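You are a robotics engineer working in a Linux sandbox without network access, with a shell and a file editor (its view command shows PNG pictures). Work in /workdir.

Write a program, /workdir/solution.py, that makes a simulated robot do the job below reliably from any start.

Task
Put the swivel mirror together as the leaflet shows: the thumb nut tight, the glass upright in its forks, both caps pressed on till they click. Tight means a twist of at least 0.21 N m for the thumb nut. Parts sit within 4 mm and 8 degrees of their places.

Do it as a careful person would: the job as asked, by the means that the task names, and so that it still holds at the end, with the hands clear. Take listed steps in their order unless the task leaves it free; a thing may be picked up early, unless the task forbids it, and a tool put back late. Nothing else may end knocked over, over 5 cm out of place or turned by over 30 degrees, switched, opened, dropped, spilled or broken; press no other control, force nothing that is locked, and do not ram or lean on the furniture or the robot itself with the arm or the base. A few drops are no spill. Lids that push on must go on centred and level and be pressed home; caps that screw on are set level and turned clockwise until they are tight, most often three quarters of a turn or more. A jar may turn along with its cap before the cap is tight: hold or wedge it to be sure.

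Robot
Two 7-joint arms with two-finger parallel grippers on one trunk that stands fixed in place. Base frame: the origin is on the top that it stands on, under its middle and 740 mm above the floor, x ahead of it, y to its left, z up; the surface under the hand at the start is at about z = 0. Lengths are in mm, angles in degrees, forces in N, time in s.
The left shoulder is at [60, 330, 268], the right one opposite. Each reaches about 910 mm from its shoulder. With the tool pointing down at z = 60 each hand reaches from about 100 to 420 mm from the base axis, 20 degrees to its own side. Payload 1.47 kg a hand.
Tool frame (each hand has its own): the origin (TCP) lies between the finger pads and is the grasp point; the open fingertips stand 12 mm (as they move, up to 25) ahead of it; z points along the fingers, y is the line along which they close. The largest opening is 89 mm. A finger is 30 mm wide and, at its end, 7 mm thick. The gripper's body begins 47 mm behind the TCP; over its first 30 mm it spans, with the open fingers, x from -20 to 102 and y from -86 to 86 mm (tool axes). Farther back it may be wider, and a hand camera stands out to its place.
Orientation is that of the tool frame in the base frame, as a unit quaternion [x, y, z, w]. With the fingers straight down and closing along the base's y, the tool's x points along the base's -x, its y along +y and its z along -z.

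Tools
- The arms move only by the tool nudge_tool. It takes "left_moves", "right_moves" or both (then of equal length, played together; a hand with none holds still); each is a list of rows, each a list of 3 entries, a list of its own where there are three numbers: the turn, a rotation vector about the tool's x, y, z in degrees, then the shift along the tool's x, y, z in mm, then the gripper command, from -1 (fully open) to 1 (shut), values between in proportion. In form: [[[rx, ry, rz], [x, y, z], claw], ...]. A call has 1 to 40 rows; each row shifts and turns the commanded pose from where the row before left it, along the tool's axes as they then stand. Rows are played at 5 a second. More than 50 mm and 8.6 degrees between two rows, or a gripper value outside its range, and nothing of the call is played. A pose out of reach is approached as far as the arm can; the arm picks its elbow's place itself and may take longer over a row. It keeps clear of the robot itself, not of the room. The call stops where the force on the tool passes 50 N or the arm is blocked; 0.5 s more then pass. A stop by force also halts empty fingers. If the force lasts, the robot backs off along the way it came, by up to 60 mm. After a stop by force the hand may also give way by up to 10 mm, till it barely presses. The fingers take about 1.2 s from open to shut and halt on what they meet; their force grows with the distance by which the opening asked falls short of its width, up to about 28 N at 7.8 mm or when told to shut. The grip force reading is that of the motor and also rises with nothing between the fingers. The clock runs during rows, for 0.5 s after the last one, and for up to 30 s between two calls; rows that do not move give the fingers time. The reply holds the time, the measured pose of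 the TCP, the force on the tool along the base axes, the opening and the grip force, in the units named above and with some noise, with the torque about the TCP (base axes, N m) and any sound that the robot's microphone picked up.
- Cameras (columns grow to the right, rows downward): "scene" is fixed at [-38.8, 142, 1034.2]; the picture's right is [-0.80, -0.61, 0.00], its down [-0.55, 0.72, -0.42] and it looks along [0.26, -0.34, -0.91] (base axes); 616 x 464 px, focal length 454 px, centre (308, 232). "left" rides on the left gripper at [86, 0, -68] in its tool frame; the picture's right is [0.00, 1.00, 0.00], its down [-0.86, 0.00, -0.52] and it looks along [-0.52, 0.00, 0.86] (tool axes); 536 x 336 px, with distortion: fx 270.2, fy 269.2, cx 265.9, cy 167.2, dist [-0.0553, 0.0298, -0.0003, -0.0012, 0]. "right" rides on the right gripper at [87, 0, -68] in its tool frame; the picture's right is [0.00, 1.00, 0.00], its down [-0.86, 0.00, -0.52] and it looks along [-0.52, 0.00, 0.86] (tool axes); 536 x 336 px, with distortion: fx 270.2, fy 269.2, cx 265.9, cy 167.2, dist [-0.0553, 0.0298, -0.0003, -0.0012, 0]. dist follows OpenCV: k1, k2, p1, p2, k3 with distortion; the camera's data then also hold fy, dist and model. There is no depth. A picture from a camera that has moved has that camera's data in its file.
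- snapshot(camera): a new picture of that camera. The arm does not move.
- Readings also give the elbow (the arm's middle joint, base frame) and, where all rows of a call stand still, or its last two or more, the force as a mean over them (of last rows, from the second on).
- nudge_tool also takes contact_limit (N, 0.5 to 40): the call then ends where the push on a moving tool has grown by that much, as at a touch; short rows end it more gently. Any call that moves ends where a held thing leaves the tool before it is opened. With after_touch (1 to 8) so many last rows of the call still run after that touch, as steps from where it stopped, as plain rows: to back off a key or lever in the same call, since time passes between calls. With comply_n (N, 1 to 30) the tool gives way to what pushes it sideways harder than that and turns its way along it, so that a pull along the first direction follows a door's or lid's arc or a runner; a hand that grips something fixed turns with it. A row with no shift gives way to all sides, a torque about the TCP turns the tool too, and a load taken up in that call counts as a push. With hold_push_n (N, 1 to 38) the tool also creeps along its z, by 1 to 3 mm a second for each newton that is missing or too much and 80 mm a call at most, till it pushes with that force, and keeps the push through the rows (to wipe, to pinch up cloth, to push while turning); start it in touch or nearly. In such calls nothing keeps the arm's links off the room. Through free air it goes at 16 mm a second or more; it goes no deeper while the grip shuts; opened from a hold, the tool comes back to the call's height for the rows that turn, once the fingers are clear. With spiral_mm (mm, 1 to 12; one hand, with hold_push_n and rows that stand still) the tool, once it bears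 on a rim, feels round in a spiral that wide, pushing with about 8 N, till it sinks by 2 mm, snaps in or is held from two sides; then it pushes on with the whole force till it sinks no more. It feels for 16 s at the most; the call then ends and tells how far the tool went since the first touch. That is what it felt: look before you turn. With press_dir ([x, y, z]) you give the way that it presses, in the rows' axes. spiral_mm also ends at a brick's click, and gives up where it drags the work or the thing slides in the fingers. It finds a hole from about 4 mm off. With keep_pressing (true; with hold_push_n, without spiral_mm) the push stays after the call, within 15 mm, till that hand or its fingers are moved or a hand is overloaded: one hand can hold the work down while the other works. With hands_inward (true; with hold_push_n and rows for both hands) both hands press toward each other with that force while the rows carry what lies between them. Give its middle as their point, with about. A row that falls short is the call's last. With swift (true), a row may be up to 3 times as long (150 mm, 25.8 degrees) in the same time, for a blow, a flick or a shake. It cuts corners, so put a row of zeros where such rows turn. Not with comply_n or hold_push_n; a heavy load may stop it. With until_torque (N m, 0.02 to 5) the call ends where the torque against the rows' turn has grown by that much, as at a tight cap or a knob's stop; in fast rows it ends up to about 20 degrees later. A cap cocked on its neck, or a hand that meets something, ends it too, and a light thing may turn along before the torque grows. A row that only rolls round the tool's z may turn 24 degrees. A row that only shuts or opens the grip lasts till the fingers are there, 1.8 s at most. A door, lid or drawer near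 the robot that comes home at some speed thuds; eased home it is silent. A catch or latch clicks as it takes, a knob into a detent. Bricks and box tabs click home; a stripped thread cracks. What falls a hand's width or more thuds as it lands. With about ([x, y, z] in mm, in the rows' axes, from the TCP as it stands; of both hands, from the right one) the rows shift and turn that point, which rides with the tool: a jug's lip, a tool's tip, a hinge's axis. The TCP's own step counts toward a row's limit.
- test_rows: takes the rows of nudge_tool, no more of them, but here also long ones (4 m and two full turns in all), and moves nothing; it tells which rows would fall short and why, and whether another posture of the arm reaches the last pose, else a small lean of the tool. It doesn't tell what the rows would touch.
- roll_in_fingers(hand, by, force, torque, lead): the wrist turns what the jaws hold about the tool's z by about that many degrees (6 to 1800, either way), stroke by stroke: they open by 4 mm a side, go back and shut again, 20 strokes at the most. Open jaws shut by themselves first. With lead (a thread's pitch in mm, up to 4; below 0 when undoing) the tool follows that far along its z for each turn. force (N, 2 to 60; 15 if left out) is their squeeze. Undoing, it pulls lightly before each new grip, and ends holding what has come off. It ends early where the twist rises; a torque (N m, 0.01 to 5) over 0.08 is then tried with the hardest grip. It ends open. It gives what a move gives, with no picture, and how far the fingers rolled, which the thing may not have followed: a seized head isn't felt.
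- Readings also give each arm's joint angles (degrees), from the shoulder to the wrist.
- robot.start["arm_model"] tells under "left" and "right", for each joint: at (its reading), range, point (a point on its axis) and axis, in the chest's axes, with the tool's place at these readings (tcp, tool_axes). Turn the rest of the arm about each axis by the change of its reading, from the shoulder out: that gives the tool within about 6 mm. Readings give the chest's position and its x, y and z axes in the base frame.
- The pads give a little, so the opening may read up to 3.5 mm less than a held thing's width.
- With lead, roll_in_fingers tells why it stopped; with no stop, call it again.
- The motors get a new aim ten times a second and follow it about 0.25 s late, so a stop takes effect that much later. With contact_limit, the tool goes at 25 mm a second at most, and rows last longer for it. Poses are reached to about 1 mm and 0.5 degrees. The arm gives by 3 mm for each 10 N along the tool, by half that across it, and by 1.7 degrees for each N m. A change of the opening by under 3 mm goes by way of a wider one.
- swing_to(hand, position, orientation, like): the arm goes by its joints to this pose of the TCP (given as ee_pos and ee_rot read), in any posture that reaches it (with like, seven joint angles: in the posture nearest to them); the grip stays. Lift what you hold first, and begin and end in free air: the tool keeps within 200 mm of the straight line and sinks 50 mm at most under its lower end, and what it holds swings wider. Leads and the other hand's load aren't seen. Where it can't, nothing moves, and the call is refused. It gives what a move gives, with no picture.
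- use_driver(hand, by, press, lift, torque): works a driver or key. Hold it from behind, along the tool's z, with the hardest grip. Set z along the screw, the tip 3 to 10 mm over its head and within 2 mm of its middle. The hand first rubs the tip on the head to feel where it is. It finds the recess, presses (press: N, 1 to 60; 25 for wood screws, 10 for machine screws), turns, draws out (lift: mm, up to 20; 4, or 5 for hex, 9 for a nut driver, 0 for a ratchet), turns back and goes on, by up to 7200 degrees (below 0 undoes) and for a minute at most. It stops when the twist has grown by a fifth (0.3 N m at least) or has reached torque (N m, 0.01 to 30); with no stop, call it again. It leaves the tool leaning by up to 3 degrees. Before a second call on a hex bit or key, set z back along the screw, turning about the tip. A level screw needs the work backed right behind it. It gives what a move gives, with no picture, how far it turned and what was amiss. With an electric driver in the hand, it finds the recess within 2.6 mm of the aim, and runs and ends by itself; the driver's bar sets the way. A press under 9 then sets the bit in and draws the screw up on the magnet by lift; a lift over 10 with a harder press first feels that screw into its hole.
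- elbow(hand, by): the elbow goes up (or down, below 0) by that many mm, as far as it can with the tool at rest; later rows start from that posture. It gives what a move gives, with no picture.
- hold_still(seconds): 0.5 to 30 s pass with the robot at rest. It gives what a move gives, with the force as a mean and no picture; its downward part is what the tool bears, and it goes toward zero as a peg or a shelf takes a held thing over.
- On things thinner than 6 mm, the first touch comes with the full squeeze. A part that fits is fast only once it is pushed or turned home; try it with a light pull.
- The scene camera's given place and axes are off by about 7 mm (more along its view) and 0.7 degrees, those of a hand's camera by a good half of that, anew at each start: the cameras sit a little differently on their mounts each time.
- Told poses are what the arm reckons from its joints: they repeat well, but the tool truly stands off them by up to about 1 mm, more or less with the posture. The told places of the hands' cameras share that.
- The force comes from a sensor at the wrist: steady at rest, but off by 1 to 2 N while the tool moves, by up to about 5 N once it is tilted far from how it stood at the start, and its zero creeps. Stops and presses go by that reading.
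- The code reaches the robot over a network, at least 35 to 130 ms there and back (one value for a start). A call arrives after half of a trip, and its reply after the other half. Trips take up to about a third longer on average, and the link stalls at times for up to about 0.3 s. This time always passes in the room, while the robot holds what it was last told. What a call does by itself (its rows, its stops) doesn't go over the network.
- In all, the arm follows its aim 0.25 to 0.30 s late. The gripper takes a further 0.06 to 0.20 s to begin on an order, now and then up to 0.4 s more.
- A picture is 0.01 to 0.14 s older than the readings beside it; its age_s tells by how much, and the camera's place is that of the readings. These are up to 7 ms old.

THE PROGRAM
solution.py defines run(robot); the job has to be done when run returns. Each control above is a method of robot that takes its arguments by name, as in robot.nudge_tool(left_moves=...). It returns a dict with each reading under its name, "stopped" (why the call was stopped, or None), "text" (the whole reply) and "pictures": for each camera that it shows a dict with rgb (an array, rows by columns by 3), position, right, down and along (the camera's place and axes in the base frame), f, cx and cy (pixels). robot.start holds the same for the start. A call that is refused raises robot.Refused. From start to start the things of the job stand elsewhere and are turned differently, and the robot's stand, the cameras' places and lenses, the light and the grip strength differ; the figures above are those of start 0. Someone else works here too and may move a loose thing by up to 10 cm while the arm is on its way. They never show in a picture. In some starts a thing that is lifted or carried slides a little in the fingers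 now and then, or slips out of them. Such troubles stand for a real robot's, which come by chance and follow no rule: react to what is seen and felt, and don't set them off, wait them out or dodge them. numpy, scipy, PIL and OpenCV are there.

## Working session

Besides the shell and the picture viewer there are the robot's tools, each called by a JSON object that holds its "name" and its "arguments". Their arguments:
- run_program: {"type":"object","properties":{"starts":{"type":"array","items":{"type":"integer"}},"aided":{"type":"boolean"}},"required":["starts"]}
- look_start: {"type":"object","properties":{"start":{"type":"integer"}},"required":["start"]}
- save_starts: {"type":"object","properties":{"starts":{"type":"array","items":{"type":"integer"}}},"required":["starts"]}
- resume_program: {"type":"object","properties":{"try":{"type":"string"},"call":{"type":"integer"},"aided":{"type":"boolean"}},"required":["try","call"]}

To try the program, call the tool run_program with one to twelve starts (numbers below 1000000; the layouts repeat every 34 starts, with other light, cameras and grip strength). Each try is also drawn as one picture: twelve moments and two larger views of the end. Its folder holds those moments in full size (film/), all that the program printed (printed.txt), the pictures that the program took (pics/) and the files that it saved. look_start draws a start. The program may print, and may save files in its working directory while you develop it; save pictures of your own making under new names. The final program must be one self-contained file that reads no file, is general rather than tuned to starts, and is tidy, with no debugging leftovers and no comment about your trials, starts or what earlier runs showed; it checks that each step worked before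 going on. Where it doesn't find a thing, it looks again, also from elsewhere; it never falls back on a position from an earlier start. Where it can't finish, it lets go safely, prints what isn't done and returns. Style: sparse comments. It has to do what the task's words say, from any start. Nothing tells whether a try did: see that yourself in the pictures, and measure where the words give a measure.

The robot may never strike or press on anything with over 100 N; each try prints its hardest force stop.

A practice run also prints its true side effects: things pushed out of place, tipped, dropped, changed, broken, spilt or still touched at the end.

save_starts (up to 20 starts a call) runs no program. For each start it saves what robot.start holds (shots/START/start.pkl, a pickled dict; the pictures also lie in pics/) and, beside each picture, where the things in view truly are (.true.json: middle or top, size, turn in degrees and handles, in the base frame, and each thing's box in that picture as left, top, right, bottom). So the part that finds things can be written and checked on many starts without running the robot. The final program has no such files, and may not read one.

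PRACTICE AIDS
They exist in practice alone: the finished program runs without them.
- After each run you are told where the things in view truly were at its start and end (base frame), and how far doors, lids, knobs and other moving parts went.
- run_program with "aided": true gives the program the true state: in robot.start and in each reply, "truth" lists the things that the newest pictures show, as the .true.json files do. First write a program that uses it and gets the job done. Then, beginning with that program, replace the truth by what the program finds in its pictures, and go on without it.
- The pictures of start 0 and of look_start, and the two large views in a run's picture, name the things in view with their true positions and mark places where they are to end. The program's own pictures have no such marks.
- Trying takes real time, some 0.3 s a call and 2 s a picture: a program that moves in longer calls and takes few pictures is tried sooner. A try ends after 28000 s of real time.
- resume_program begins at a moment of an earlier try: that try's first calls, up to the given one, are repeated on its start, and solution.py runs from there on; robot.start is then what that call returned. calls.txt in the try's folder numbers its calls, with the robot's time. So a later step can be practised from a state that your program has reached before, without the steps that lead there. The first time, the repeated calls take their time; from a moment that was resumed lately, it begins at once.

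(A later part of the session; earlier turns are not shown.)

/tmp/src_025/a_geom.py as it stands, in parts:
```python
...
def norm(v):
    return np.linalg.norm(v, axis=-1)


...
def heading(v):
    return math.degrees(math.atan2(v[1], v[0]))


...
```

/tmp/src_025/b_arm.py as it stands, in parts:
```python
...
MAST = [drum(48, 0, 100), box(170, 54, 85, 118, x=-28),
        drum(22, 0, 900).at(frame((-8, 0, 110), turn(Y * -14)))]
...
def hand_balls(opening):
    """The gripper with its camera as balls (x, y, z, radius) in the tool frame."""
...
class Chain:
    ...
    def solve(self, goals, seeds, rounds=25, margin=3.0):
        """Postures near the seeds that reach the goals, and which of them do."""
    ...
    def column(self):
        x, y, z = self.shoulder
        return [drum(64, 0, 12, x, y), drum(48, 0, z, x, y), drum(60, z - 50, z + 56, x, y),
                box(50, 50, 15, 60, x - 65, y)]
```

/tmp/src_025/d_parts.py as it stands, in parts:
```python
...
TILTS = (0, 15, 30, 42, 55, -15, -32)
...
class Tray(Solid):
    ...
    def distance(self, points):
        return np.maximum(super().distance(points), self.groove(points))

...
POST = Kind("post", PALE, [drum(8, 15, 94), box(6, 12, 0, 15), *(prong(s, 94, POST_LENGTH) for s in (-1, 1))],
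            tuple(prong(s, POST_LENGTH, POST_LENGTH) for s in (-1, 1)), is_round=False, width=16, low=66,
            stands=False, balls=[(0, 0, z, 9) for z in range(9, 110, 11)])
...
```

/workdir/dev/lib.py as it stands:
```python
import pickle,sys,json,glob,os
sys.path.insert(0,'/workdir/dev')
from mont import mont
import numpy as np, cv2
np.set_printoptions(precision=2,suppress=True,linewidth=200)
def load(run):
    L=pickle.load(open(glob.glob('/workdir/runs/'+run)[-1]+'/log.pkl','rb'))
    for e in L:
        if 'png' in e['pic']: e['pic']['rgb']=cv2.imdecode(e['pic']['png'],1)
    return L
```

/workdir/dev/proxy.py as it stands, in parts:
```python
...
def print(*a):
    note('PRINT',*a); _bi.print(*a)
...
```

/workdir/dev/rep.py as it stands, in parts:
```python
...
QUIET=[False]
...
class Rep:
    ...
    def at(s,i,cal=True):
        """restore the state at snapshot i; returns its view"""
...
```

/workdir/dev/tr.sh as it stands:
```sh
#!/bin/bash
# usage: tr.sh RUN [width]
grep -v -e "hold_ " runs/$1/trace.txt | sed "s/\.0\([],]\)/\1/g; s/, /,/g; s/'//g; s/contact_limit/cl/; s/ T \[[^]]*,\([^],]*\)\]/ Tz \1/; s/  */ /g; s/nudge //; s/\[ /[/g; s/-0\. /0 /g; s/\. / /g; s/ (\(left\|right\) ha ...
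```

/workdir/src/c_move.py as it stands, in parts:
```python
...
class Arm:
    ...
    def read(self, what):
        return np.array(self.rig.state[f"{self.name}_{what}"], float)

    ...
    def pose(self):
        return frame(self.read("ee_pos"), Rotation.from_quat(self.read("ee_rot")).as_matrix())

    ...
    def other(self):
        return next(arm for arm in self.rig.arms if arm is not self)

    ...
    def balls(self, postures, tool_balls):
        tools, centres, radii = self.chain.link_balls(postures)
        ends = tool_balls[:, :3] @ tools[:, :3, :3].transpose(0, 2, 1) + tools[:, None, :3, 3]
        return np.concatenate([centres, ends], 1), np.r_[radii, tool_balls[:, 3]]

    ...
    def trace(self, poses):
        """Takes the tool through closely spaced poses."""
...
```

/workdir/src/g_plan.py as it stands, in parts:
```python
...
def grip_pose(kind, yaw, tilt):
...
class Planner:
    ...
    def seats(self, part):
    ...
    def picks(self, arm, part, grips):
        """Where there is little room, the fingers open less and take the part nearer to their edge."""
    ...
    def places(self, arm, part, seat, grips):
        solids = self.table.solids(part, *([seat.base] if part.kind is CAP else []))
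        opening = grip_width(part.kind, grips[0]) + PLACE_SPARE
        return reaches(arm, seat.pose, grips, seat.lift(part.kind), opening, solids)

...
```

{"name": "run_program", "arguments": {"starts": [203,204,205,206,207,208,209,210,211,212,213,214], "aided": true}}

```text
start 203: the program ran to its end; ended at 660 s after 396 calls; force stops 0; side effects: none; picture: runs/028_start203/film.png
truly, at the start (base frame, mm): mirror foot middle [393.0, -241.0, 62.0], turned 80.0 degrees; trinket dish middle [186.0, -159.0, 9.0], turned -91.0 degrees; stem sleeve middle [484.0, 132.0, 30.0], turned -154.0 degrees; cross bar middle [379.0, -64.0, 8.0], turned -39.0 degrees; fork post middle [188.0, -267.0, 61.0], turned -54.0 degrees; fork post middle [225.0, -319.0, 61.0], turned -54.0 degrees; round mirror middle [401.0, -444.0, 64.0], turned -125.0 degrees; thumb nut middle [117.0, 101.0, 8.0], turned 17.0 degrees; post cap middle [200.0, -580.0, 11.0], turned 88.0 degrees; post cap middle [427.0, -600.0, 11.0], turned 74.0 degrees; leaflet middle [665.0, -231.0, 133.0], turned -89.0 degrees; post holder middle [207.0, -293.0, 9.0], turned -54.0 degrees
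truly, at the end (base frame, mm): mirror foot middle [390.0, -241.0, 62.0], turned 77.0 degrees; trinket dish middle [390.0, -241.0, 27.0], turned -85.0 degrees; stem sleeve middle [390.0, -241.0, 66.0], turned 167.0 degrees; cross bar middle [389.0, -241.0, 104.0], turned -23.0 degrees; fork post middle [457.0, -270.0, 154.0], turned 157.0 degrees; fork post middle [321.0, -212.0, 154.0], turned -23.0 degrees; round mirror middle [390.0, -242.0, 194.0], turned 157.0 degrees; thumb nut middle [390.0, -241.0, 119.0], turned 89.0 degrees; post cap middle [321.0, -212.0, 214.0], turned -54.0 degrees; post cap middle [457.0, -270.0, 214.0], turned 83.0 degrees; leaflet middle [665.0, -231.0, 133.0], turned -89.0 degrees; post holder middle [206.0, -293.0, 9.0], turned -54.0 degrees; mirror holder middle [400.0, -444.0, 15.0], turned -125.0 degrees
the foot is not where it was
the foot is not where it was
The mirror is put together.

start 204: the program ran to its end; ended at 788 s after 469 calls; force stops 0; side effects: none; picture: runs/028_start204/film.png
truly, at the start (base frame, mm): mirror foot middle [203.0, -139.0, 62.0], turned -161.0 degrees; trinket dish middle [308.0, 195.0, 9.0], turned 119.0 degrees; stem sleeve middle [77.0, -95.0, 30.0], turned 19.0 degrees; cross bar middle [378.0, -71.0, 8.0], turned -124.0 degrees; fork post middle [207.0, -341.0, 61.0], turned -97.0 degrees; fork post middle [199.0, -404.0, 61.0], turned -97.0 degrees; round mirror middle [347.0, -440.0, 64.0], turned -83.0 degrees; thumb nut middle [190.0, 263.0, 8.0], turned 33.0 degrees; post cap middle [205.0, -263.0, 11.0], turned 102.0 degrees; post cap middle [415.0, -367.0, 11.0], turned -47.0 degrees; leaflet middle [604.0, -66.0, 133.0], turned -86.0 degrees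; mirror holder middle [348.0, -440.0, 15.0], turned -83.0 degrees; post holder middle [203.0, -373.0, 9.0], turned -97.0 degrees; clipboard middle [580.0, -630.0, 9.0], turned -96.0 degrees
truly, at the end (base frame, mm): mirror foot middle [199.0, -131.0, 62.0], turned -171.0 degrees; trinket dish middle [199.0, -131.0, 27.0], turned 24.0 degrees; stem sleeve middle [200.0, -131.0, 66.0], turned -23.0 degrees; cross bar middle [200.0, -131.0, 104.0], turned -150.0 degrees; round mirror middle [200.0, -130.0, 194.0], turned 29.0 degrees; thumb nut middle [199.0, -131.0, 119.0], turned 125.0 degrees; post cap middle [135.0, -167.0, 214.0], turned -92.0 degrees; post cap middle [264.0, -94.0, 214.0], turned -9.0 degrees; post holder middle [204.0, -370.0, 9.0], turned -93.0 degrees
the fingers didn't get round the thumb nut
the post doesn't go in
the post doesn't go in
the post doesn't go in
The mirror is put together.

start 205: the program ran to its end; ended at 783 s after 456 calls; force stops 0; side effects: none; picture: runs/028_start205/film.png
truly, at the start (base frame, mm): mirror foot middle [470.0, -102.0, 62.0], turned 56.0 degrees; trinket dish middle [255.0, -143.0, 9.0], turned 87.0 degrees; stem sleeve middle [145.0, -207.0, 30.0], turned 164.0 degrees; cross bar middle [293.0, 34.0, 8.0], turned 67.0 degrees; fork post middle [657.0, 30.0, 61.0], turned -31.0 degrees; fork post middle [712.0, -3.0, 61.0], turned -31.0 degrees; round mirror middle [612.0, 135.0, 64.0], turned 9.0 degrees; thumb nut middle [103.0, 43.0, 8.0], turned -14.0 degrees; post cap middle [870.0, -37.0, 11.0], turned 178.0 degrees; post cap middle [591.0, -170.0, 11.0], turned -58.0 degrees; leaflet middle [425.0, 320.0, 133.0], turned -5.0 degrees; mirror holder middle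 [613.0, 135.0, 15.0], turned 9.0 degrees; post holder middle [685.0, 13.0, 9.0], turned -31.0 degrees
truly, at the end (base frame, mm): mirror foot middle [470.0, -102.0, 62.0], turned 56.0 degrees; trinket dish middle [471.0, -102.0, 27.0], turned 113.0 degrees; stem sleeve middle [470.0, -103.0, 66.0], turned 0.0 degrees; cross bar middle [470.0, -101.0, 104.0], turned 19.0 degrees; fork post middle [400.0, -126.0, 154.0], turned 19.0 degrees; fork post middle [541.0, -77.0, 154.0], turned 19.0 degrees; round mirror middle [471.0, -102.0, 194.0], turned 19.0 degrees; thumb nut middle [470.0, -102.0, 119.0], turned -75.0 degrees; post cap middle [541.0, -77.0, 214.0], turned 160.0 degrees; post cap middle [401.0, -125.0, 214.0], turned 126.0 degrees; leaflet middle [425.0, 320.0, 133.0], turned -5.0 degrees; mirror holder middle [612.0, 135.0, 15.0], turned 9.0 degrees; post holder middle [684.0, 14.0, 9.0], turned -31.0 degrees
the thumb nut is not where it was
the thumb nut slipped out of the right hand
The mirror is put together.

start 206: the program ran to its end; ended at 788 s after 469 calls; force stops 0; side effects: none; picture: runs/028_start206/film.png
truly, at the start (base frame, mm): mirror foot middle [451.0, 133.0, 62.0], turned 77.0 degrees; trinket dish middle [190.0, 198.0, 9.0], turned -153.0 degrees; stem sleeve middle [369.0, 339.0, 30.0], turned 60.0 degrees; cross bar middle [462.0, 365.0, 8.0], turned 90.0 degrees; fork post middle [260.0, 54.0, 61.0], turned -115.0 degrees; fork post middle [232.0, -3.0, 61.0], turned -115.0 degrees; round mirror middle [480.0, -65.0, 64.0], turned -62.0 degrees; thumb nut middle [318.0, 147.0, 8.0], turned 46.0 degrees; post cap middle [113.0, -171.0, 11.0], turned -48.0 degrees; post cap middle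 [297.0, -321.0, 11.0], turned 141.0 degrees; mirror holder middle [480.0, -66.0, 15.0], turned -62.0 degrees; leaflet middle [655.0, 147.0, 133.0], turned -86.0 degrees; post holder middle [246.0, 25.0, 9.0], turned -115.0 degrees; clipboard middle [630.0, -380.0, 9.0], turned -96.0 degrees
truly, at the end (base frame, mm): mirror foot middle [449.0, 133.0, 62.0], turned 75.0 degrees; trinket dish middle [449.0, 133.0, 27.0], turned 51.0 degrees; stem sleeve middle [449.0, 133.0, 66.0], turned 23.0 degrees; cross bar middle [449.0, 134.0, 104.0], turned -63.0 degrees; fork post middle [416.0, 200.0, 154.0], turned -63.0 degrees; fork post middle [483.0, 68.0, 154.0], turned -63.0 degrees; round mirror middle [450.0, 133.0, 194.0], turned -63.0 degrees; thumb nut middle [449.0, 133.0, 119.0], turned -178.0 degrees; post cap middle [416.0, 200.0, 214.0], turned -177.0 degrees; post cap middle [483.0, 68.0, 214.0], turned 146.0 degrees; leaflet middle [655.0, 147.0, 133.0], turned -86.0 degrees; mirror holder middle [480.0, -65.0, 15.0], turned -62.0 degrees; post holder middle [246.0, 26.0, 9.0], turned -115.0 degrees
the cap slipped out of the right hand
The mirror is put together.

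start 207: the program ran to its end; ended at 661 s after 391 calls; force stops 0; side effects: none; picture: runs/028_start207/film.png
truly, at the start (base frame, mm): mirror foot middle [421.0, -253.0, 62.0], turned 114.0 degrees; trinket dish middle [312.0, -3.0, 9.0], turned 87.0 degrees; stem sleeve middle [186.0, -16.0, 30.0], turned -100.0 degrees; cross bar middle [230.0, 251.0, 8.0], turned 105.0 degrees; fork post middle [198.0, -323.0, 61.0], turned -85.0 degrees; fork post middle [204.0, -387.0, 61.0], turned -85.0 degrees; round mirror middle [391.0, -470.0, 64.0], turned -89.0 degrees; thumb nut middle [458.0, 62.0, 8.0], turned 145.0 degrees; post cap middle [258.0, -252.0, 11.0], turned -132.0 degrees; post cap middle [301.0, -461.0, 11.0], turned -20.0 degrees; leaflet middle [674.0, -207.0, 133.0], turned -94.0 degrees; post holder middle [201.0, -355.0, 9.0], turned -85.0 degrees
truly, at the end (base frame, mm): mirror foot middle [422.0, -257.0, 62.0], turned 106.0 degrees; trinket dish middle [422.0, -257.0, 27.0], turned 74.0 degrees; stem sleeve middle [422.0, -257.0, 66.0], turned -91.0 degrees; cross bar middle [422.0, -258.0, 104.0], turned 171.0 degrees; fork post middle [495.0, -268.0, 154.0], turned 171.0 degrees; fork post middle [348.0, -247.0, 154.0], turned -8.0 degrees; round mirror middle [422.0, -258.0, 194.0], turned -9.0 degrees; thumb nut middle [422.0, -257.0, 119.0], turned -131.0 degrees; post cap middle [495.0, -268.0, 214.0], turned -83.0 degrees; post cap middle [348.0, -247.0, 214.0], turned -163.0 degrees; leaflet middle [674.0, -207.0, 133.0], turned -94.0 degrees; mirror holder middle [390.0, -470.0, 15.0], turned -89.0 degrees; post holder middle [201.0, -355.0, 9.0], turned -85.0 degrees
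The mirror is put together.

start 208: the program ran to its end; ended at 715 s after 412 calls; force stops 0; side effects: none; picture: runs/028_start208/film.png
truly, at the start (base frame, mm): mirror foot middle [315.0, -275.0, 62.0], turned 43.0 degrees; trinket dish middle [207.0, -86.0, 9.0], turned -2.0 degrees; cross bar middle [281.0, 88.0, 8.0], turned 129.0 degrees; fork post middle [179.0, -338.0, 61.0], turned -91.0 degrees; fork post middle [179.0, -402.0, 61.0], turned -91.0 degrees; round mirror middle [380.0, -492.0, 64.0], turned -90.0 degrees; thumb nut middle [9.0, 94.0, 8.0], turned -60.0 degrees; post cap middle [211.0, -519.0, 11.0], turned -11.0 degrees; post cap middle [97.0, -437.0, 11.0], turned 158.0 degrees; leaflet middle [553.0, -337.0, 133.0], turned -100.0 degrees
truly, at the end (base frame, mm): mirror foot middle [304.0, -281.0, 62.0], turned 31.0 degrees; trinket dish middle [304.0, -281.0, 27.0], turned -2.0 degrees; stem sleeve middle [304.0, -281.0, 66.0], turned -95.0 degrees; cross bar middle [304.0, -281.0, 104.0], turned 148.0 degrees; fork post middle [241.0, -241.0, 154.0], turned -33.0 degrees; fork post middle [366.0, -320.0, 154.0], turned 148.0 degrees; round mirror middle [303.0, -280.0, 194.0], turned -32.0 degrees; thumb nut middle [304.0, -281.0, 119.0], turned -54.0 degrees; post cap middle [366.0, -320.0, 214.0], turned 6.0 degrees; post cap middle [241.0, -241.0, 214.0], turned 18.0 degrees; leaflet middle [553.0, -337.0, 133.0], turned -100.0 degrees; post holder middle [179.0, -369.0, 9.0], turned -90.0 degrees; mirror holder middle [379.0, -492.0, 15.0], turned -90.0 degrees
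The mirror is put together.

start 209: the program ran to its end; ended at 597 s after 368 calls; force stops 0; side effects: none; picture: runs/028_start209/film.png
truly, at the start (base frame, mm): mirror foot middle [364.0, 112.0, 62.0], turned 176.0 degrees; trinket dish middle [347.0, 501.0, 9.0], turned 177.0 degrees; stem sleeve middle [465.0, 161.0, 30.0], turned -3.0 degrees; cross bar middle [283.0, 357.0, 8.0], turned 20.0 degrees; fork post middle [204.0, 73.0, 61.0], turned -117.0 degrees; fork post middle [175.0, 16.0, 61.0], turned -117.0 degrees; round mirror middle [447.0, -67.0, 64.0], turned -86.0 degrees; thumb nut middle [303.0, 234.0, 8.0], turned 29.0 degrees; post cap middle [244.0, 139.0, 11.0], turned -80.0 degrees; post cap middle [415.0, -274.0, 11.0], turned 173.0 degrees; mirror holder middle [447.0, -68.0, 15.0], turned -86.0 degrees; leaflet middle [616.0, 115.0, 133.0], turned -97.0 degrees; post holder middle [189.0, 45.0, 9.0], turned -117.0 degrees
truly, at the end (base frame, mm): mirror foot middle [364.0, 113.0, 62.0], turned 174.0 degrees; trinket dish middle [364.0, 113.0, 27.0], turned -163.0 degrees; stem sleeve middle [364.0, 112.0, 66.0], turned -4.0 degrees; cross bar middle [364.0, 112.0, 104.0], turned -102.0 degrees; fork post middle [380.0, 184.0, 154.0], turned -103.0 degrees; fork post middle [348.0, 40.0, 154.0], turned -101.0 degrees; round mirror middle [364.0, 112.0, 194.0], turned -103.0 degrees; thumb nut middle [364.0, 113.0, 119.0], turned 29.0 degrees; post cap middle [380.0, 184.0, 214.0], turned -78.0 degrees; post cap middle [348.0, 40.0, 214.0], turned 56.0 degrees; leaflet middle [616.0, 115.0, 133.0], turned -97.0 degrees; post holder middle [189.0, 45.0, 9.0], turned -117.0 degrees; mirror holder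 middle [447.0, -67.0, 15.0], turned -86.0 degrees
the cross bar doesn't go in
The mirror is put together.

start 210: the program ran to its end; ended at 544 s after 325 calls; force stops 0; side effects: none; picture: runs/028_start210/film.png
truly, at the start (base frame, mm): mirror foot middle [342.0, -298.0, 62.0], turned 87.0 degrees; trinket dish middle [283.0, -58.0, 9.0], turned -21.0 degrees; stem sleeve middle [397.0, 231.0, 30.0], turned -106.0 degrees; cross bar middle [271.0, 116.0, 8.0], turned -157.0 degrees; fork post middle [155.0, -281.0, 61.0], turned -84.0 degrees; fork post middle [161.0, -344.0, 61.0], turned -84.0 degrees; round mirror middle [366.0, -481.0, 64.0], turned -71.0 degrees; thumb nut middle [415.0, -42.0, 8.0], turned 175.0 degrees; post cap middle [409.0, -592.0, 11.0], turned -177.0 degrees; post cap middle [255.0, -480.0, 11.0], turned 109.0 degrees; leaflet middle [665.0, -193.0, 133.0], turned -88.0 degrees; mirror holder middle [367.0, -481.0, 15.0], turned -71.0 degrees
truly, at the end (base frame, mm): mirror foot middle [340.0, -298.0, 62.0], turned 92.0 degrees; trinket dish middle [340.0, -298.0, 27.0], turned -18.0 degrees; stem sleeve middle [341.0, -298.0, 66.0], turned -144.0 degrees; cross bar middle [340.0, -299.0, 104.0], turned 105.0 degrees; fork post middle [155.0, -281.0, 61.0], turned -84.0 degrees; fork post middle [161.0, -344.0, 61.0], turned -84.0 degrees; round mirror middle [366.0, -481.0, 64.0], turned -71.0 degrees; thumb nut middle [340.0, -298.0, 119.0], turned -64.0 degrees; post cap middle [409.0, -592.0, 11.0], turned -177.0 degrees; post holder middle [158.0, -313.0, 9.0], turned -84.0 degrees; mirror holder middle [367.0, -481.0, 15.0], turned -71.0 degrees
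the fingers didn't get round the post
the fingers didn't get round the post
the fingers didn't get round the post
the fingers didn't get round the post
the fingers didn't get round the post
the right arm took another posture
the right arm took another posture
the fingers didn't get round the post
the fingers didn't get round the post
the fingers didn't get round the post
the fingers didn't get round the post
the fingers didn't get round the post
Not done: fit the post; fit the post; fit the glass; set the glass upright; fit the cap; fit the cap; see that the glass is still upright

start 211: the program ran to its end; ended at 593 s after 372 calls; force stops 0; side effects: none; picture: runs/028_start211/film.png
truly, at the start (base frame, mm): mirror foot middle [450.0, 21.0, 62.0], turned -92.0 degrees; trinket dish middle [495.0, -167.0, 9.0], turned 123.0 degrees; stem sleeve middle [260.0, -21.0, 30.0], turned 55.0 degrees; cross bar middle [234.0, 101.0, 8.0], turned -27.0 degrees; fork post middle [633.0, -106.0, 61.0], turned 15.0 degrees; fork post middle [694.0, -90.0, 61.0], turned 15.0 degrees; round mirror middle [824.0, 19.0, 64.0], turned 10.0 degrees; thumb nut middle [301.0, -137.0, 8.0], turned -84.0 degrees; post cap middle [568.0, -5.0, 11.0], turned -169.0 degrees; post cap middle [677.0, 22.0, 11.0], turned 34.0 degrees; leaflet middle [587.0, 311.0, 133.0], turned 1.0 degrees; post holder middle [664.0, -98.0, 9.0], turned 15.0 degrees
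truly, at the end (base frame, mm): mirror foot middle [450.0, 21.0, 62.0], turned -92.0 degrees; trinket dish middle [450.0, 21.0, 27.0], turned 139.0 degrees; stem sleeve middle [450.0, 21.0, 66.0], turned 40.0 degrees; cross bar middle [451.0, 21.0, 104.0], turned -120.0 degrees; fork post middle [413.0, -42.0, 154.0], turned 59.0 degrees; fork post middle [488.0, 85.0, 154.0], turned 60.0 degrees; round mirror middle [451.0, 21.0, 194.0], turned 60.0 degrees; thumb nut middle [450.0, 21.0, 119.0], turned 84.0 degrees; post cap middle [488.0, 85.0, 214.0], turned -157.0 degrees; post cap middle [413.0, -42.0, 214.0], turned -56.0 degrees; leaflet middle [587.0, 311.0, 133.0], turned 1.0 degrees; post holder middle [663.0, -98.0, 9.0], turned 15.0 degrees
The mirror is put together.

start 212: the program ran to its end; ended at 713 s after 428 calls; force stops 0; side effects: none; picture: runs/028_start212/film.png
truly, at the start (base frame, mm): mirror foot middle [192.0, -99.0, 62.0], turned 71.0 degrees; trinket dish middle [391.0, -46.0, 9.0], turned -131.0 degrees; stem sleeve middle [345.0, 192.0, 30.0], turned 128.0 degrees; cross bar middle [178.0, 148.0, 8.0], turned -51.0 degrees; fork post middle [288.0, -313.0, 61.0], turned -88.0 degrees; fork post middle [290.0, -377.0, 61.0], turned -88.0 degrees; round mirror middle [439.0, -340.0, 64.0], turned -82.0 degrees; thumb nut middle [417.0, 305.0, 8.0], turned 118.0 degrees; post cap middle [377.0, -409.0, 11.0], turned -154.0 degrees; leaflet middle [621.0, -80.0, 133.0], turned -95.0 degrees; mirror holder middle [439.0, -340.0, 15.0], turned -82.0 degrees; post holder middle [289.0, -345.0, 9.0], turned -88.0 degrees; clipboard middle [630.0, -580.0, 9.0], turned -96.0 degrees
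truly, at the end (base frame, mm): mirror foot middle [191.0, -98.0, 62.0], turned 69.0 degrees; trinket dish middle [191.0, -98.0, 27.0], turned -157.0 degrees; stem sleeve middle [191.0, -97.0, 66.0], turned 125.0 degrees; cross bar middle [191.0, -98.0, 104.0], turned -101.0 degrees; fork post middle [205.0, -25.0, 154.0], turned -101.0 degrees; fork post middle [177.0, -170.0, 154.0], turned -101.0 degrees; round mirror middle [191.0, -98.0, 194.0], turned 79.0 degrees; thumb nut middle [191.0, -98.0, 119.0], turned -164.0 degrees; post cap middle [177.0, -170.0, 214.0], turned 124.0 degrees; post cap middle [205.0, -25.0, 214.0], turned 150.0 degrees; post holder middle [289.0, -345.0, 9.0], turned -88.0 degrees
the cross bar slipped out of the right hand
the cross bar is not where it was
The mirror is put together.

start 213: the program ran to its end; ended at 692 s after 420 calls; force stops 0; side effects: none; picture: runs/028_start213/film.png
truly, at the start (base frame, mm): mirror foot middle [254.0, 254.0, 62.0], turned 37.0 degrees; trinket dish middle [186.0, 600.0, 9.0], turned 4.0 degrees; stem sleeve middle [431.0, 367.0, 30.0], turned 149.0 degrees; cross bar middle [342.0, 520.0, 8.0], turned 87.0 degrees; fork post middle [298.0, 72.0, 61.0], turned -96.0 degrees; fork post middle [292.0, 8.0, 61.0], turned -96.0 degrees; round mirror middle [455.0, -53.0, 64.0], turned -64.0 degrees; thumb nut middle [183.0, 466.0, 8.0], turned -50.0 degrees; post cap middle [312.0, -273.0, 11.0], turned -66.0 degrees; post cap middle [374.0, 18.0, 11.0], turned -7.0 degrees; mirror holder middle [456.0, -53.0, 15.0], turned -64.0 degrees; leaflet middle [657.0, 114.0, 133.0], turned -90.0 degrees; post holder middle [295.0, 40.0, 9.0], turned -96.0 degrees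; clipboard middle [630.0, -280.0, 9.0], turned -96.0 degrees
truly, at the end (base frame, mm): mirror foot middle [259.0, 251.0, 62.0], turned 29.0 degrees; trinket dish middle [258.0, 251.0, 27.0], turned -91.0 degrees; stem sleeve middle [259.0, 251.0, 66.0], turned -10.0 degrees; cross bar middle [259.0, 252.0, 104.0], turned -88.0 degrees; fork post middle [256.0, 325.0, 154.0], turned -88.0 degrees; fork post middle [261.0, 178.0, 154.0], turned -88.0 degrees; round mirror middle [258.0, 251.0, 194.0], turned -88.0 degrees; thumb nut middle [259.0, 251.0, 119.0], turned 25.0 degrees; post cap middle [261.0, 178.0, 214.0], turned -161.0 degrees; post cap middle [256.0, 325.0, 214.0], turned 131.0 degrees; post holder middle [295.0, 40.0, 9.0], turned -96.0 degrees
The mirror is put together.

start 214: the program ran to its end; ended at 710 s after 437 calls; force stops 0; side effects: none; picture: runs/028_start214/film.png
truly, at the start (base frame, mm): mirror foot middle [517.0, 41.0, 62.0], turned -2.0 degrees; trinket dish middle [306.0, -57.0, 9.0], turned -179.0 degrees; stem sleeve middle [322.0, 110.0, 30.0], turned 95.0 degrees; cross bar middle [145.0, 90.0, 8.0], turned -12.0 degrees; fork post middle [599.0, -190.0, 61.0], turned -24.0 degrees; fork post middle [658.0, -216.0, 61.0], turned -24.0 degrees; round mirror middle [769.0, 34.0, 64.0], turned 3.0 degrees; thumb nut middle [193.0, -58.0, 8.0], turned 149.0 degrees; post cap middle [497.0, -78.0, 11.0], turned -133.0 degrees; post cap middle [616.0, 14.0, 11.0], turned -54.0 degrees; leaflet middle [506.0, 326.0, 133.0], turned -11.0 degrees; post holder middle [628.0, -203.0, 9.0], turned -24.0 degrees; mirror holder middle [770.0, 34.0, 15.0], turned 3.0 degrees
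truly, at the end (base frame, mm): mirror foot middle [517.0, 40.0, 62.0], turned -3.0 degrees; trinket dish middle [516.0, 39.0, 27.0], turned -146.0 degrees; stem sleeve middle [516.0, 40.0, 66.0], turned 104.0 degrees; cross bar middle [517.0, 40.0, 104.0], turned -141.0 degrees; fork post middle [574.0, 87.0, 154.0], turned 39.0 degrees; fork post middle [459.0, -7.0, 154.0], turned 39.0 degrees; round mirror middle [516.0, 40.0, 194.0], turned 39.0 degrees; thumb nut middle [517.0, 40.0, 119.0], turned -92.0 degrees; post cap middle [574.0, 87.0, 214.0], turned -95.0 degrees; post cap middle [459.0, -7.0, 214.0], turned -6.0 degrees; leaflet middle [506.0, 326.0, 133.0], turned -11.0 degrees; mirror holder middle [770.0, 34.0, 15.0], turned 2.0 degrees; post holder middle [628.0, -203.0, 9.0], turned -23.0 degrees
the fingers shut to 0 mm, which is not the cap's width
the cap is not where it was
The mirror is put together.
```

```bash
cd /workdir && dev/tr.sh 028_start210 330 | awk '/DONE tighten/{f=1} f{print}' | grep -v -e SNAP -e "track" -e open_to | head -48 | cut -c1-300
```

```text
DONE tighten the thumb nut
PLAN post right 8.70 tilt -32.00 seat [359.18 -370.46 97.44] lean 0.00 0.00
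 make way left 46 [-15 -18 0 95 0 103 -0.] 413.29 True 491.70
#212 371/838 swing l follow/swing/swing dq 0 q [23,17,7,69,-6,94,-8] [551.7,86.5,387.1] F [-0.3,-0.6,0.3] Tz 0 op 41.30 
#213 374/841 swing l follow/swing/swing dq 1 q [-14,-18,0,95,0,103,0] [399.2,419.2,469.7] F [-0.6,-0.2,0.2] Tz 0.01 op 41.30 
#214 376/844 swing r travel/follow/swing dq 0 q [-8,-44,0,165,0,91,1] [162.4,-344.6,157.2] F [0.5,-0.3,0.7] Tz -0.03 op 36.30 
#217 380/850 r pick/reach_for/line {cl: 5} [162.8,-344,121.5] F [0.4,-0.5,0.9] Tz -0.05 op 36.30 
#220 383/855 r pick/reach_for/line {cl: 5} [163,-343.9,104.5] F [0.5,-0.5,0.8] Tz -0.05 op 36.30 right hand out of reach,approached as far as the arm can: row 4 (row 4: the arm would meet the robots body; short by 3.0 mm and 0.0 degrees)
PRINT the fingers didnt get round the post
#222 386/858 r back_out/rise/line [162.6,-343.8,157.8] F [0.5,-0.2,0.5] Tz -0.02 op 36.30 
PLAN post right 8.98 tilt -32.00 seat [321.79 -227.26 97.44] lean 0.00 0.00
#224 390/866 swing r travel/follow/swing dq 1 q [21,-47,-20,164,-12,93,8] [163.3,-343.8,157.6] F [0.8,-0.6,0.5] Tz -0.06 op 36.30 
#227 394/871 r pick/reach_for/line {cl: 5} [162.6,-344.1,121.1] F [0.2,-0.4,0.6] Tz -0.04 op 36.30 
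#230 397/877 r pick/reach_for/line {cl: 5} [162.2,-343.9,109.1] F [0.2,-0.4,0.7] Tz -0.04 op 36.30 right hand out of reach,approached as far as the arm can: row 4 (row 4: the arm would meet the robots body; short by 5.0 mm and 0.0 degrees)
PRINT the fingers didnt get round the post
#232 400/879 r back_out/rise/line [162.4,-343.7,157] F [0.7,-0.5,0.7] Tz -0.06 op 36.30 
PLAN post right 9.12 tilt -32.00 seat [359.18 -370.46 97.44] lean 0.00 0.00
#234 404/886 swing r travel/follow/swing dq 0 q [0,-44,0,151,0,73,-7] [319.9,-329.5,240.5] F [0,-0.3,0] Tz -0.02 op 36.30 
#235 406/888 swing r travel/follow/swing dq 1 q [-44,-52,34,164,16,95,-23] [162.1,-344.8,156.8] F [0.9,-0.4,0.9] Tz -0.04 op 36.30 
#238 410/894 r pick/reach_for/line {cl: 5} [162.8,-344.9,121.8] F [0.6,-0.5,0.7] Tz -0.04 op 36.30 
#241 413/901 r pick/reach_for/line {cl: 5} [163.3,-345.1,104.4] F [0.7,-0.3,0.8] Tz -0.03 op 36.30 right hand out of reach,approached as far as the arm can: row 5 (row 5: the arm would meet the robots body; short by 5.0 mm and 0.0 degrees)
PRINT the fingers didnt get round the post
#243 416/904 r back_out/rise/line [162.8,-344.8,157.4] F [0.7,-0.4,0.5] Tz -0.05 op 36.30 
PLAN post right 11.54 tilt 55.00 seat [321.79 -227.26 97.44] lean 0.00 0.00
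#245 422/913 swing r travel/follow/swing dq 1 q [1,-44,-1,151,-1,73,-83] [320.3,-329.8,240.3] F [0.3,-0.3,-0.1] Tz 0 op 36.30 
#246 swing_to REFUSED it found no way there; nothing moved {hand: right,position: [164.50480784830074,-353.30700232755214,154.74638571844977],like: [2.5207368636015954,-35.39118887296301,-55.20866243886643,159.8249457464637,-0.1550129142124672,91.6335023930863,-144.63177485950945],orientation: [0.50
#247 424/916 r follow/swing/trace [166.3,-354.4,155] F [0.9,-0.5,0.9] Tz 0.04 op 36.30 
#250 428/922 r pick/reach_for/line {cl: 5} [166.4,-354.8,120.1] F [0.5,-0.3,0.9] Tz 0.01 op 36.30 
#253 431/927 r pick/reach_for/line {cl: 5} [166.3,-354.8,114.1] F [0.7,-0.3,0.7] Tz 0.03 op 36.30 right hand out of reach,approached as far as the arm can: row 3 (row 3: the arm would meet the robots body; short by 4.0 mm and 0.0 degrees)
PRINT the fingers didnt get round the post
#255 434/930 r back_out/rise/line [166,-355.2,155.1] F [0.7,-0.2,0.6] Tz 0.04 op 36.30 
PLAN post right 12.19 tilt 55.00 seat [321.79 -227.26 97.44] lean 0.00 0.00
#257 438/936 swing r travel/follow/swing dq 0 q [29,-28,-59,154,-4,95,-154] [169,-350.6,154] F [0.7,-0.3,1.3] Tz -0.01 op 36.30 
#260 442/942 r pick/reach_for/line {cl: 5} [168.5,-350.6,119.5] F [0.7,-0.7,1.1] Tz -0.03 op 36.30 
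#263 445/948 r pick/reach_for/line {cl: 5} [168.5,-349.7,104.4] F [0.6,-0.4,1.1] Tz -0.02 op 36.30 right hand out of reach,approached as far as the arm can: row 5 (row 5: the arm would meet the robots body; short by 4.0 mm and 0.0 degrees)
PRINT the fingers didnt get round the post
#265 447/951 r back_out/rise/line [168.4,-350.2,153.6] F [0.8,-0.5,0.9] Tz -0.02 op 36.30 
PLAN post right 13.52 tilt 55.00 seat [321.79 -227.26 97.44] lean 0.00 0.00
#267 swing_to REFUSED it found no way there; nothing moved {hand: right,position: [164.6441300957814,-353.2368742848885,154.17724876046827],like: [-44.874968610137664,-21.01966258281789,-5.859563978983411,159.2539038834238,14.117254349297971,94.57960466841979,-166.04755857468896],orientation: [0.503
#268 452/960 r follow/swing/trace [168,-353.4,160.1] F [0.7,-0.4,0.7] Tz -0.01 op 36.30 right hand out of reach,approached as far as the arm can: row 2 (row 2: the arm would meet the robots body; short by 3.0 mm and 5.0 degrees)
PRINT the right arm took another posture
PLAN post right 13.54 tilt 55.00 seat [321.79 -227.26 97.44] lean 0.00 0.00
#270 swing_to REFUSED it found no way there; nothing moved {hand: right,position: [162.23248870387408,-353.81759029853816,154.16505564251446],like: [-25.68790864792042,-32.22676319576768,-38.140865144346726,163.77314876390028,7.851089288085448,91.17395520162486,-149.6751221157234],orientation: [0.59
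#271 457/970 r follow/swing/trace [168.1,-353.4,160.1] F [0.8,-0.2,0.7] Tz 0.01 op 36.30 right hand out of reach,approached as far as the arm can: row 1 (row 1: the arm would meet the robots body; short by 2.0 mm and 6.0 degrees)
PRINT the right arm took another posture
PLAN post right 14.32 tilt 55.00 seat [321.79 -227.26 97.44] lean 0.00 0.00
#273 468/986 swing r travel/follow/swing dq 1 q [-47,-28,59,154,4,95,155] [170.1,-341.2,154.2] F [0.5,-0.7,0.9] Tz -0.12 op 36.30 
#276 471/992 r pick/reach_for/line {cl: 5} [170.1,-341.2,118.9] F [0.6,-0.5,0.8] Tz -0.12 op 36.30 
```

```bash
cd /workdir && grep -h "PLAN post" runs/0*_start{6,108,142,176}/trace.txt | tail -6; grep -c "robot's body" runs/02*/trace.txt runs/019*/trace.txt | grep -v ":0"; cat > dev/t33.py <<'E'
from rep import *
import re
QUIET[0]=True
r=Rep('028_start210'); L=open('runs/028_start210/trace.txt').read().split('\n')
snap=0; first=None
for l in L:
    if ' SNAP ' in l: snap=int(l.split()[2])
    if "robot's body" in l and 'reach_for' in l:
        first=first or snap
        r.at(snap); a=r.arms['right']; p=np.array(eval(re.search(r'\} (\[.*?\])',l)[1])); G=a.pose.copy(); G[:3,3]=p
        q=a.chain.solve(G,a.posture)[0]; c,rad=a.balls(q,hand_balls(36)); c=c[0]
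        o=[]
        for k,s in enumerate(a.chain.column()):
            g=s.distance(c[10:])-rad[10:]; o.append('col%d ball%d %.0f'%(k,g.argmin()+10,g.min()))
        D=norm(c[13:,None]-c[:6])-rad[13:,None]-rad[:6]; i=np.unravel_index(D.argmin(),D.shape)
        print(q[0].round(),'x',G[:3,0].round(2),*o[1:3],'self',i[0]+13,i[1],D.min().round(), 'near',c[(a.chain.column()[1].distance(c[10:])-rad[10:]).argmin()+10].round())
r.at(first-2); tb=r.tb; pl=r.j.planner
for post in tb.posts:
  print(post.pose[:3,3],heading(post.pose[:3,0]))
  for arm in r.rig.arms:
    o=[]
    for tilt in TILTS:
        grips=[grip_pose(POST,y,tilt) for y in POST.yaws]
        P=pl.picks(arm,post,grips); C=np.array([[x.cost for x in pl.places(arm,post,s,grips)] for s in pl.seats(post)]).reshape(4,12).min(0)
        o+=['%d/%d:%.0f+%.0f'%(tilt,heading((post.pose@x.grip)[:3,0]),x.cost,C[k%12]) for k,x in enumerate(P) if np.isfinite(x.cost) and x.cost+C[k%12]<25]
    print(arm.name,*o)
print(len(hand_balls(36))+21)
E
OMP_NUM_THREADS=1 python3 dev/t33.py
```

```text
PLAN post right 7.26 tilt -32.00 seat [ 409.36 -272.17   96.81]
PLAN post right 6.89 tilt -32.00 seat [ 270.42 -322.54   96.84]
PLAN post right 8.53 tilt -32.00 seat [ 347.54 -371.57   97.65] lean 0.00 0.00
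PLAN post right 7.73 tilt -32.00 seat [ 351.5  -227.96   96.67] lean 0.00 0.00
runs/023_start142/trace.txt:2
runs/024_start155/trace.txt:33
runs/025_start170/trace.txt:1
runs/028_start204/trace.txt:1
runs/028_start210/trace.txt:13
[ -8. -36.   0. 170.   0.  78.   1.] x [ 0.84 -0.14 -0.53] col1 ball40 34 col2 ball63 28 self 63 0 42.0 near [ 140. -362.   94.]
[ 20. -40. -23. 170. -14.  82.   7.] x [ 0.84  0.09 -0.53] col1 ball21 28 col2 ball63 26 self 63 0 39.0 near [ 140. -325.   98.]
[-44. -44.  40. 169.  20.  82. -21.] x [ 0.84 -0.13 -0.53] col1 ball40 35 col2 ball63 28 self 63 1 27.0 near [ 140. -363.   94.]
[   4.  -25.  -57.  162.    2.   83. -152.] x [-0.2   0.55  0.81] col1 ball27 27 col2 ball60 33 self 60 0 41.0 near [ 138. -341.  112.]
[  37.  -16.  -68.  156.   -1.   84. -163.] x [-0.44  0.36  0.82] col1 ball27 29 col2 ball60 38 self 60 0 48.0 near [ 137. -352.  102.]
[-54. -15.  68. 156.   1.  84. 164.] x [-0.54 -0.2   0.82] col1 ball46 29 col2 ball60 38 self 60 1 14.0 near [ 141. -329.  103.]
[ -8. -36.  -0. 170.  -0.  78.   0.] x [ 0.84 -0.13 -0.53] col1 ball40 34 col2 ball63 28 self 63 0 42.0 near [ 140. -363.   95.]
[ 20. -40. -23. 170. -14.  81.   7.] x [ 0.85  0.08 -0.53] col1 ball21 28 col2 ball63 26 self 63 0 40.0 near [ 140. -325.   97.]
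[-44. -44.  40. 169.  20.  83. -21.] x [ 0.84 -0.13 -0.53] col1 ball40 34 col2 ball63 28 self 63 1 26.0 near [ 140. -363.   95.]
[ 26. -96. -90. 157. -38. 108. -95.] x [-0.2   0.55  0.81] col1 ball27 28 col2 ball60 33 self 60 0 41.0 near [ 139. -341.  115.]
[ 160.9  -344.57    3.  ] 95.85504582292663
left 55/-159:15+2 -32/5:13+1
right 55/95:7+2 55/110:6+2 55/125:6+2 55/140:6+2 55/155:6+2 55/-174:20+2 55/-159:7+3 -32/-54:8+1 -32/-39:5+1 -32/-24:3+1 -32/-9:3+1 -32/5:3+1 -32/20:18+1
[ 154.37 -280.9     3.  ] 95.85504582292663
left 30/-84:18+1 42/-174:15+1 42/-159:15+2 42/-144:15+2 42/-129:15+1 42/-114:14+1 42/-99:13+1 42/-84:12+1 55/-174:13+2 55/-159:13+2 55/-144:12+2 55/-129:12+2 55/-114:12+2 55/-99:12+2 55/-84:11+1 55/-69:17+1 -32/95:16+2 -32/5:13+1 -32/20:12+1 -32/35:12+1 -32/50:12+1 -32/65:12+1 -32/80:12+1
right 42/-84:17+1 55/170:7+2 55/-174:6+2 55/-129:5+2 55/-114:5+2 55/-99:4+2 55/-84:4+2 -32/-9:18+1 -32/5:3+1 -32/20:2+1 -32/35:2+1 -32/50:3+1 -32/65:3+1 -32/80:4+1
64grep: runs/0*_start176/trace.txt: No such file or directory
```

```bash
cd /workdir && cat > dev/t34.py <<'E'
from rep import *
import re
QUIET[0]=True
for d in sorted(glob.glob('/workdir/runs/'+sys.argv[1])):
  L=open(d+'/trace.txt').read().split('\n'); r=Rep(d.split('/')[-1]); snap=0; seen=set()
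  for l in L:
    if ' SNAP ' in l: snap=int(l.split()[2])
    blocked="robot's body" in l or 'would meet' in l
    if blocked and 'reach_for' not in l and d not in seen: print(d[-12:],'other',l.split()[4]); seen.add(d)
    if 'reach_for/line' in l:
        r.at(snap,False); a=r.arms[r.L[snap]['cam']]; p=np.array(eval(re.search(r'\} (\[.*?\])',l)[1])); G=a.pose.copy(); G[:3,3]=p
        q=a.chain.solve(G,a.posture)[0]; c,rad=a.balls(q,hand_balls(a.opening)); c=c[0]
        g=np.array([s.distance(c[10:])-rad[10:] for s in a.chain.column()+MAST+a.other.chain.column()]); i=np.unravel_index(g.argmin(),g.shape)
        key=(blocked,i,round(g.min()/3))
        if (blocked or g.min()<36) and key not in seen: print(d[-12:],'BLOCKED' if blocked else 'ok','solid %d ball %d gap %.0f'%(i[0],i[1]+10,g.min()),c[i[1]+10].round()); seen.add(key)
E
OMP_NUM_THREADS=1 python3 dev/t34.py "02[34578]_*"
```

```text
023_start135 ok solid 5 ball 63 gap 30 [109.  54. 129.]
023_start136 ok solid 5 ball 36 gap 29 [ 97. -54. 124.]
023_start136 ok solid 5 ball 37 gap 25 [ 98. -51. 128.]
023_start137 ok solid 5 ball 36 gap 24 [101.  -7. 100.]
023_start137 ok solid 5 ball 60 gap 15 [ 35.  63. 131.]
023_start138 ok solid 5 ball 18 gap 25 [110. -16. 165.]
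023_start140 ok solid 4 ball 21 gap 13 [-4. 64. 39.]
023_start140 ok solid 0 ball 40 gap 29 [  68. -425.   21.]
023_start142 ok solid 2 ball 63 gap 28 [ 177. -347.  234.]
023_start142 BLOCKED solid 2 ball 63 gap 28 [ 176. -347.  218.]
023_start142 ok solid 2 ball 63 gap 32 [ 169. -276.  234.]
023_start142 BLOCKED solid 2 ball 63 gap 32 [ 169. -275.  217.]
024_start147 ok solid 5 ball 50 gap 36 [86. 57. 72.]
024_start147 ok solid 5 ball 63 gap 24 [ 55.  76. 140.]
024_start151 ok solid 5 ball 18 gap 31 [ 93. -76. 166.]
024_start152 ok solid 1 ball 60 gap 30 [ 146. -276.  155.]
024_start155 other follow/swing/trace
024_start155 BLOCKED solid 1 ball 27 gap 33 [125. 275.  90.]
024_start155 BLOCKED solid 1 ball 27 gap 31 [123. 275.  92.]
024_start156 ok solid 1 ball 46 gap 35 [ 50. 416.  52.]
024_start156 ok solid 0 ball 46 gap 24 [ 50. 417.  27.]
025_start159 ok solid 2 ball 60 gap 34 [ 175. -309.  239.]
025_start170 ok solid 5 ball 63 gap 23 [ 41. -63. 157.]
025_start170 ok solid 8 ball 37 gap 24 [141. 277. 127.]
025_start170 BLOCKED solid 8 ball 37 gap 25 [142. 278. 123.]
025_start170 ok solid 8 ball 37 gap 31 [140. 264. 126.]
025_start171 ok solid 5 ball 60 gap 29 [ 91.  43. 153.]
025_start174 ok solid 4 ball 21 gap 13 [-5. 65. 39.]
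025_start174 ok solid 0 ball 40 gap 31 [  68. -427.   21.]
025_start181 ok solid 5 ball 55 gap 33 [105.  49.  98.]
025_start181 ok solid 5 ball 63 gap 26 [ 55.  78. 141.]
025_start182 ok solid 9 ball 19 gap 26 [ 144. -223.  305.]
025_start184 ok solid 8 ball 60 gap 27 [ 152. -298.  131.]
025_start189 ok solid 1 ball 27 gap 34 [115. 264.  53.]
025_start189 ok solid 0 ball 27 gap 24 [116. 264.  28.]
025_start190 ok solid 1 ball 46 gap 36 [ 50. 417.  52.]
025_start190 ok solid 0 ball 46 gap 24 [ 51. 417.  27.]
027_start193 ok solid 2 ball 60 gap 34 [ 175. -309.  238.]
027_start195 ok solid 5 ball 56 gap 19 [ 98. -37. 126.]
027_start198 ok solid 5 ball 56 gap 36 [115. -37. 128.]
027_start199 ok solid 8 ball 60 gap 29 [  26. -236.  132.]
027_start199 ok solid 8 ball 60 gap 33 [ 106. -237.  130.]
028_start203 ok solid 5 ball 18 gap 34 [113.  57. 167.]
028_start203 ok solid 5 ball 63 gap 36 [105.  55. 153.]
028_start203 ok solid 5 ball 63 gap 27 [105.  55. 128.]
028_start204 ok solid 5 ball 63 gap 23 [ 41. -63. 157.]
028_start204 ok solid 8 ball 37 gap 27 [141. 273. 126.]
028_start204 BLOCKED solid 8 ball 37 gap 27 [141. 273. 120.]
028_start204 ok solid 8 ball 37 gap 35 [141. 259. 126.]
028_start208 ok solid 4 ball 21 gap 13 [-5. 64. 39.]
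028_start208 ok solid 0 ball 40 gap 31 [  68. -428.   21.]
028_start210 ok solid 2 ball 63 gap 27 [ 176. -346.  234.]
028_start210 BLOCKED solid 2 ball 63 gap 28 [ 177. -345.  217.]
028_start210 ok solid 1 ball 27 gap 27 [ 138. -341.  118.]
028_start210 BLOCKED solid 1 ball 27 gap 27 [ 138. -341.  112.]
028_start210 ok solid 1 ball 27 gap 29 [ 137. -353.  118.]
028_start210 BLOCKED solid 1 ball 27 gap 29 [ 137. -352.  102.]
028_start210 other follow/swing/trace
028_start210 ok solid 1 ball 46 gap 29 [ 141. -329.  117.]
028_start210 BLOCKED solid 1 ball 46 gap 29 [ 141. -329.  103.]
```

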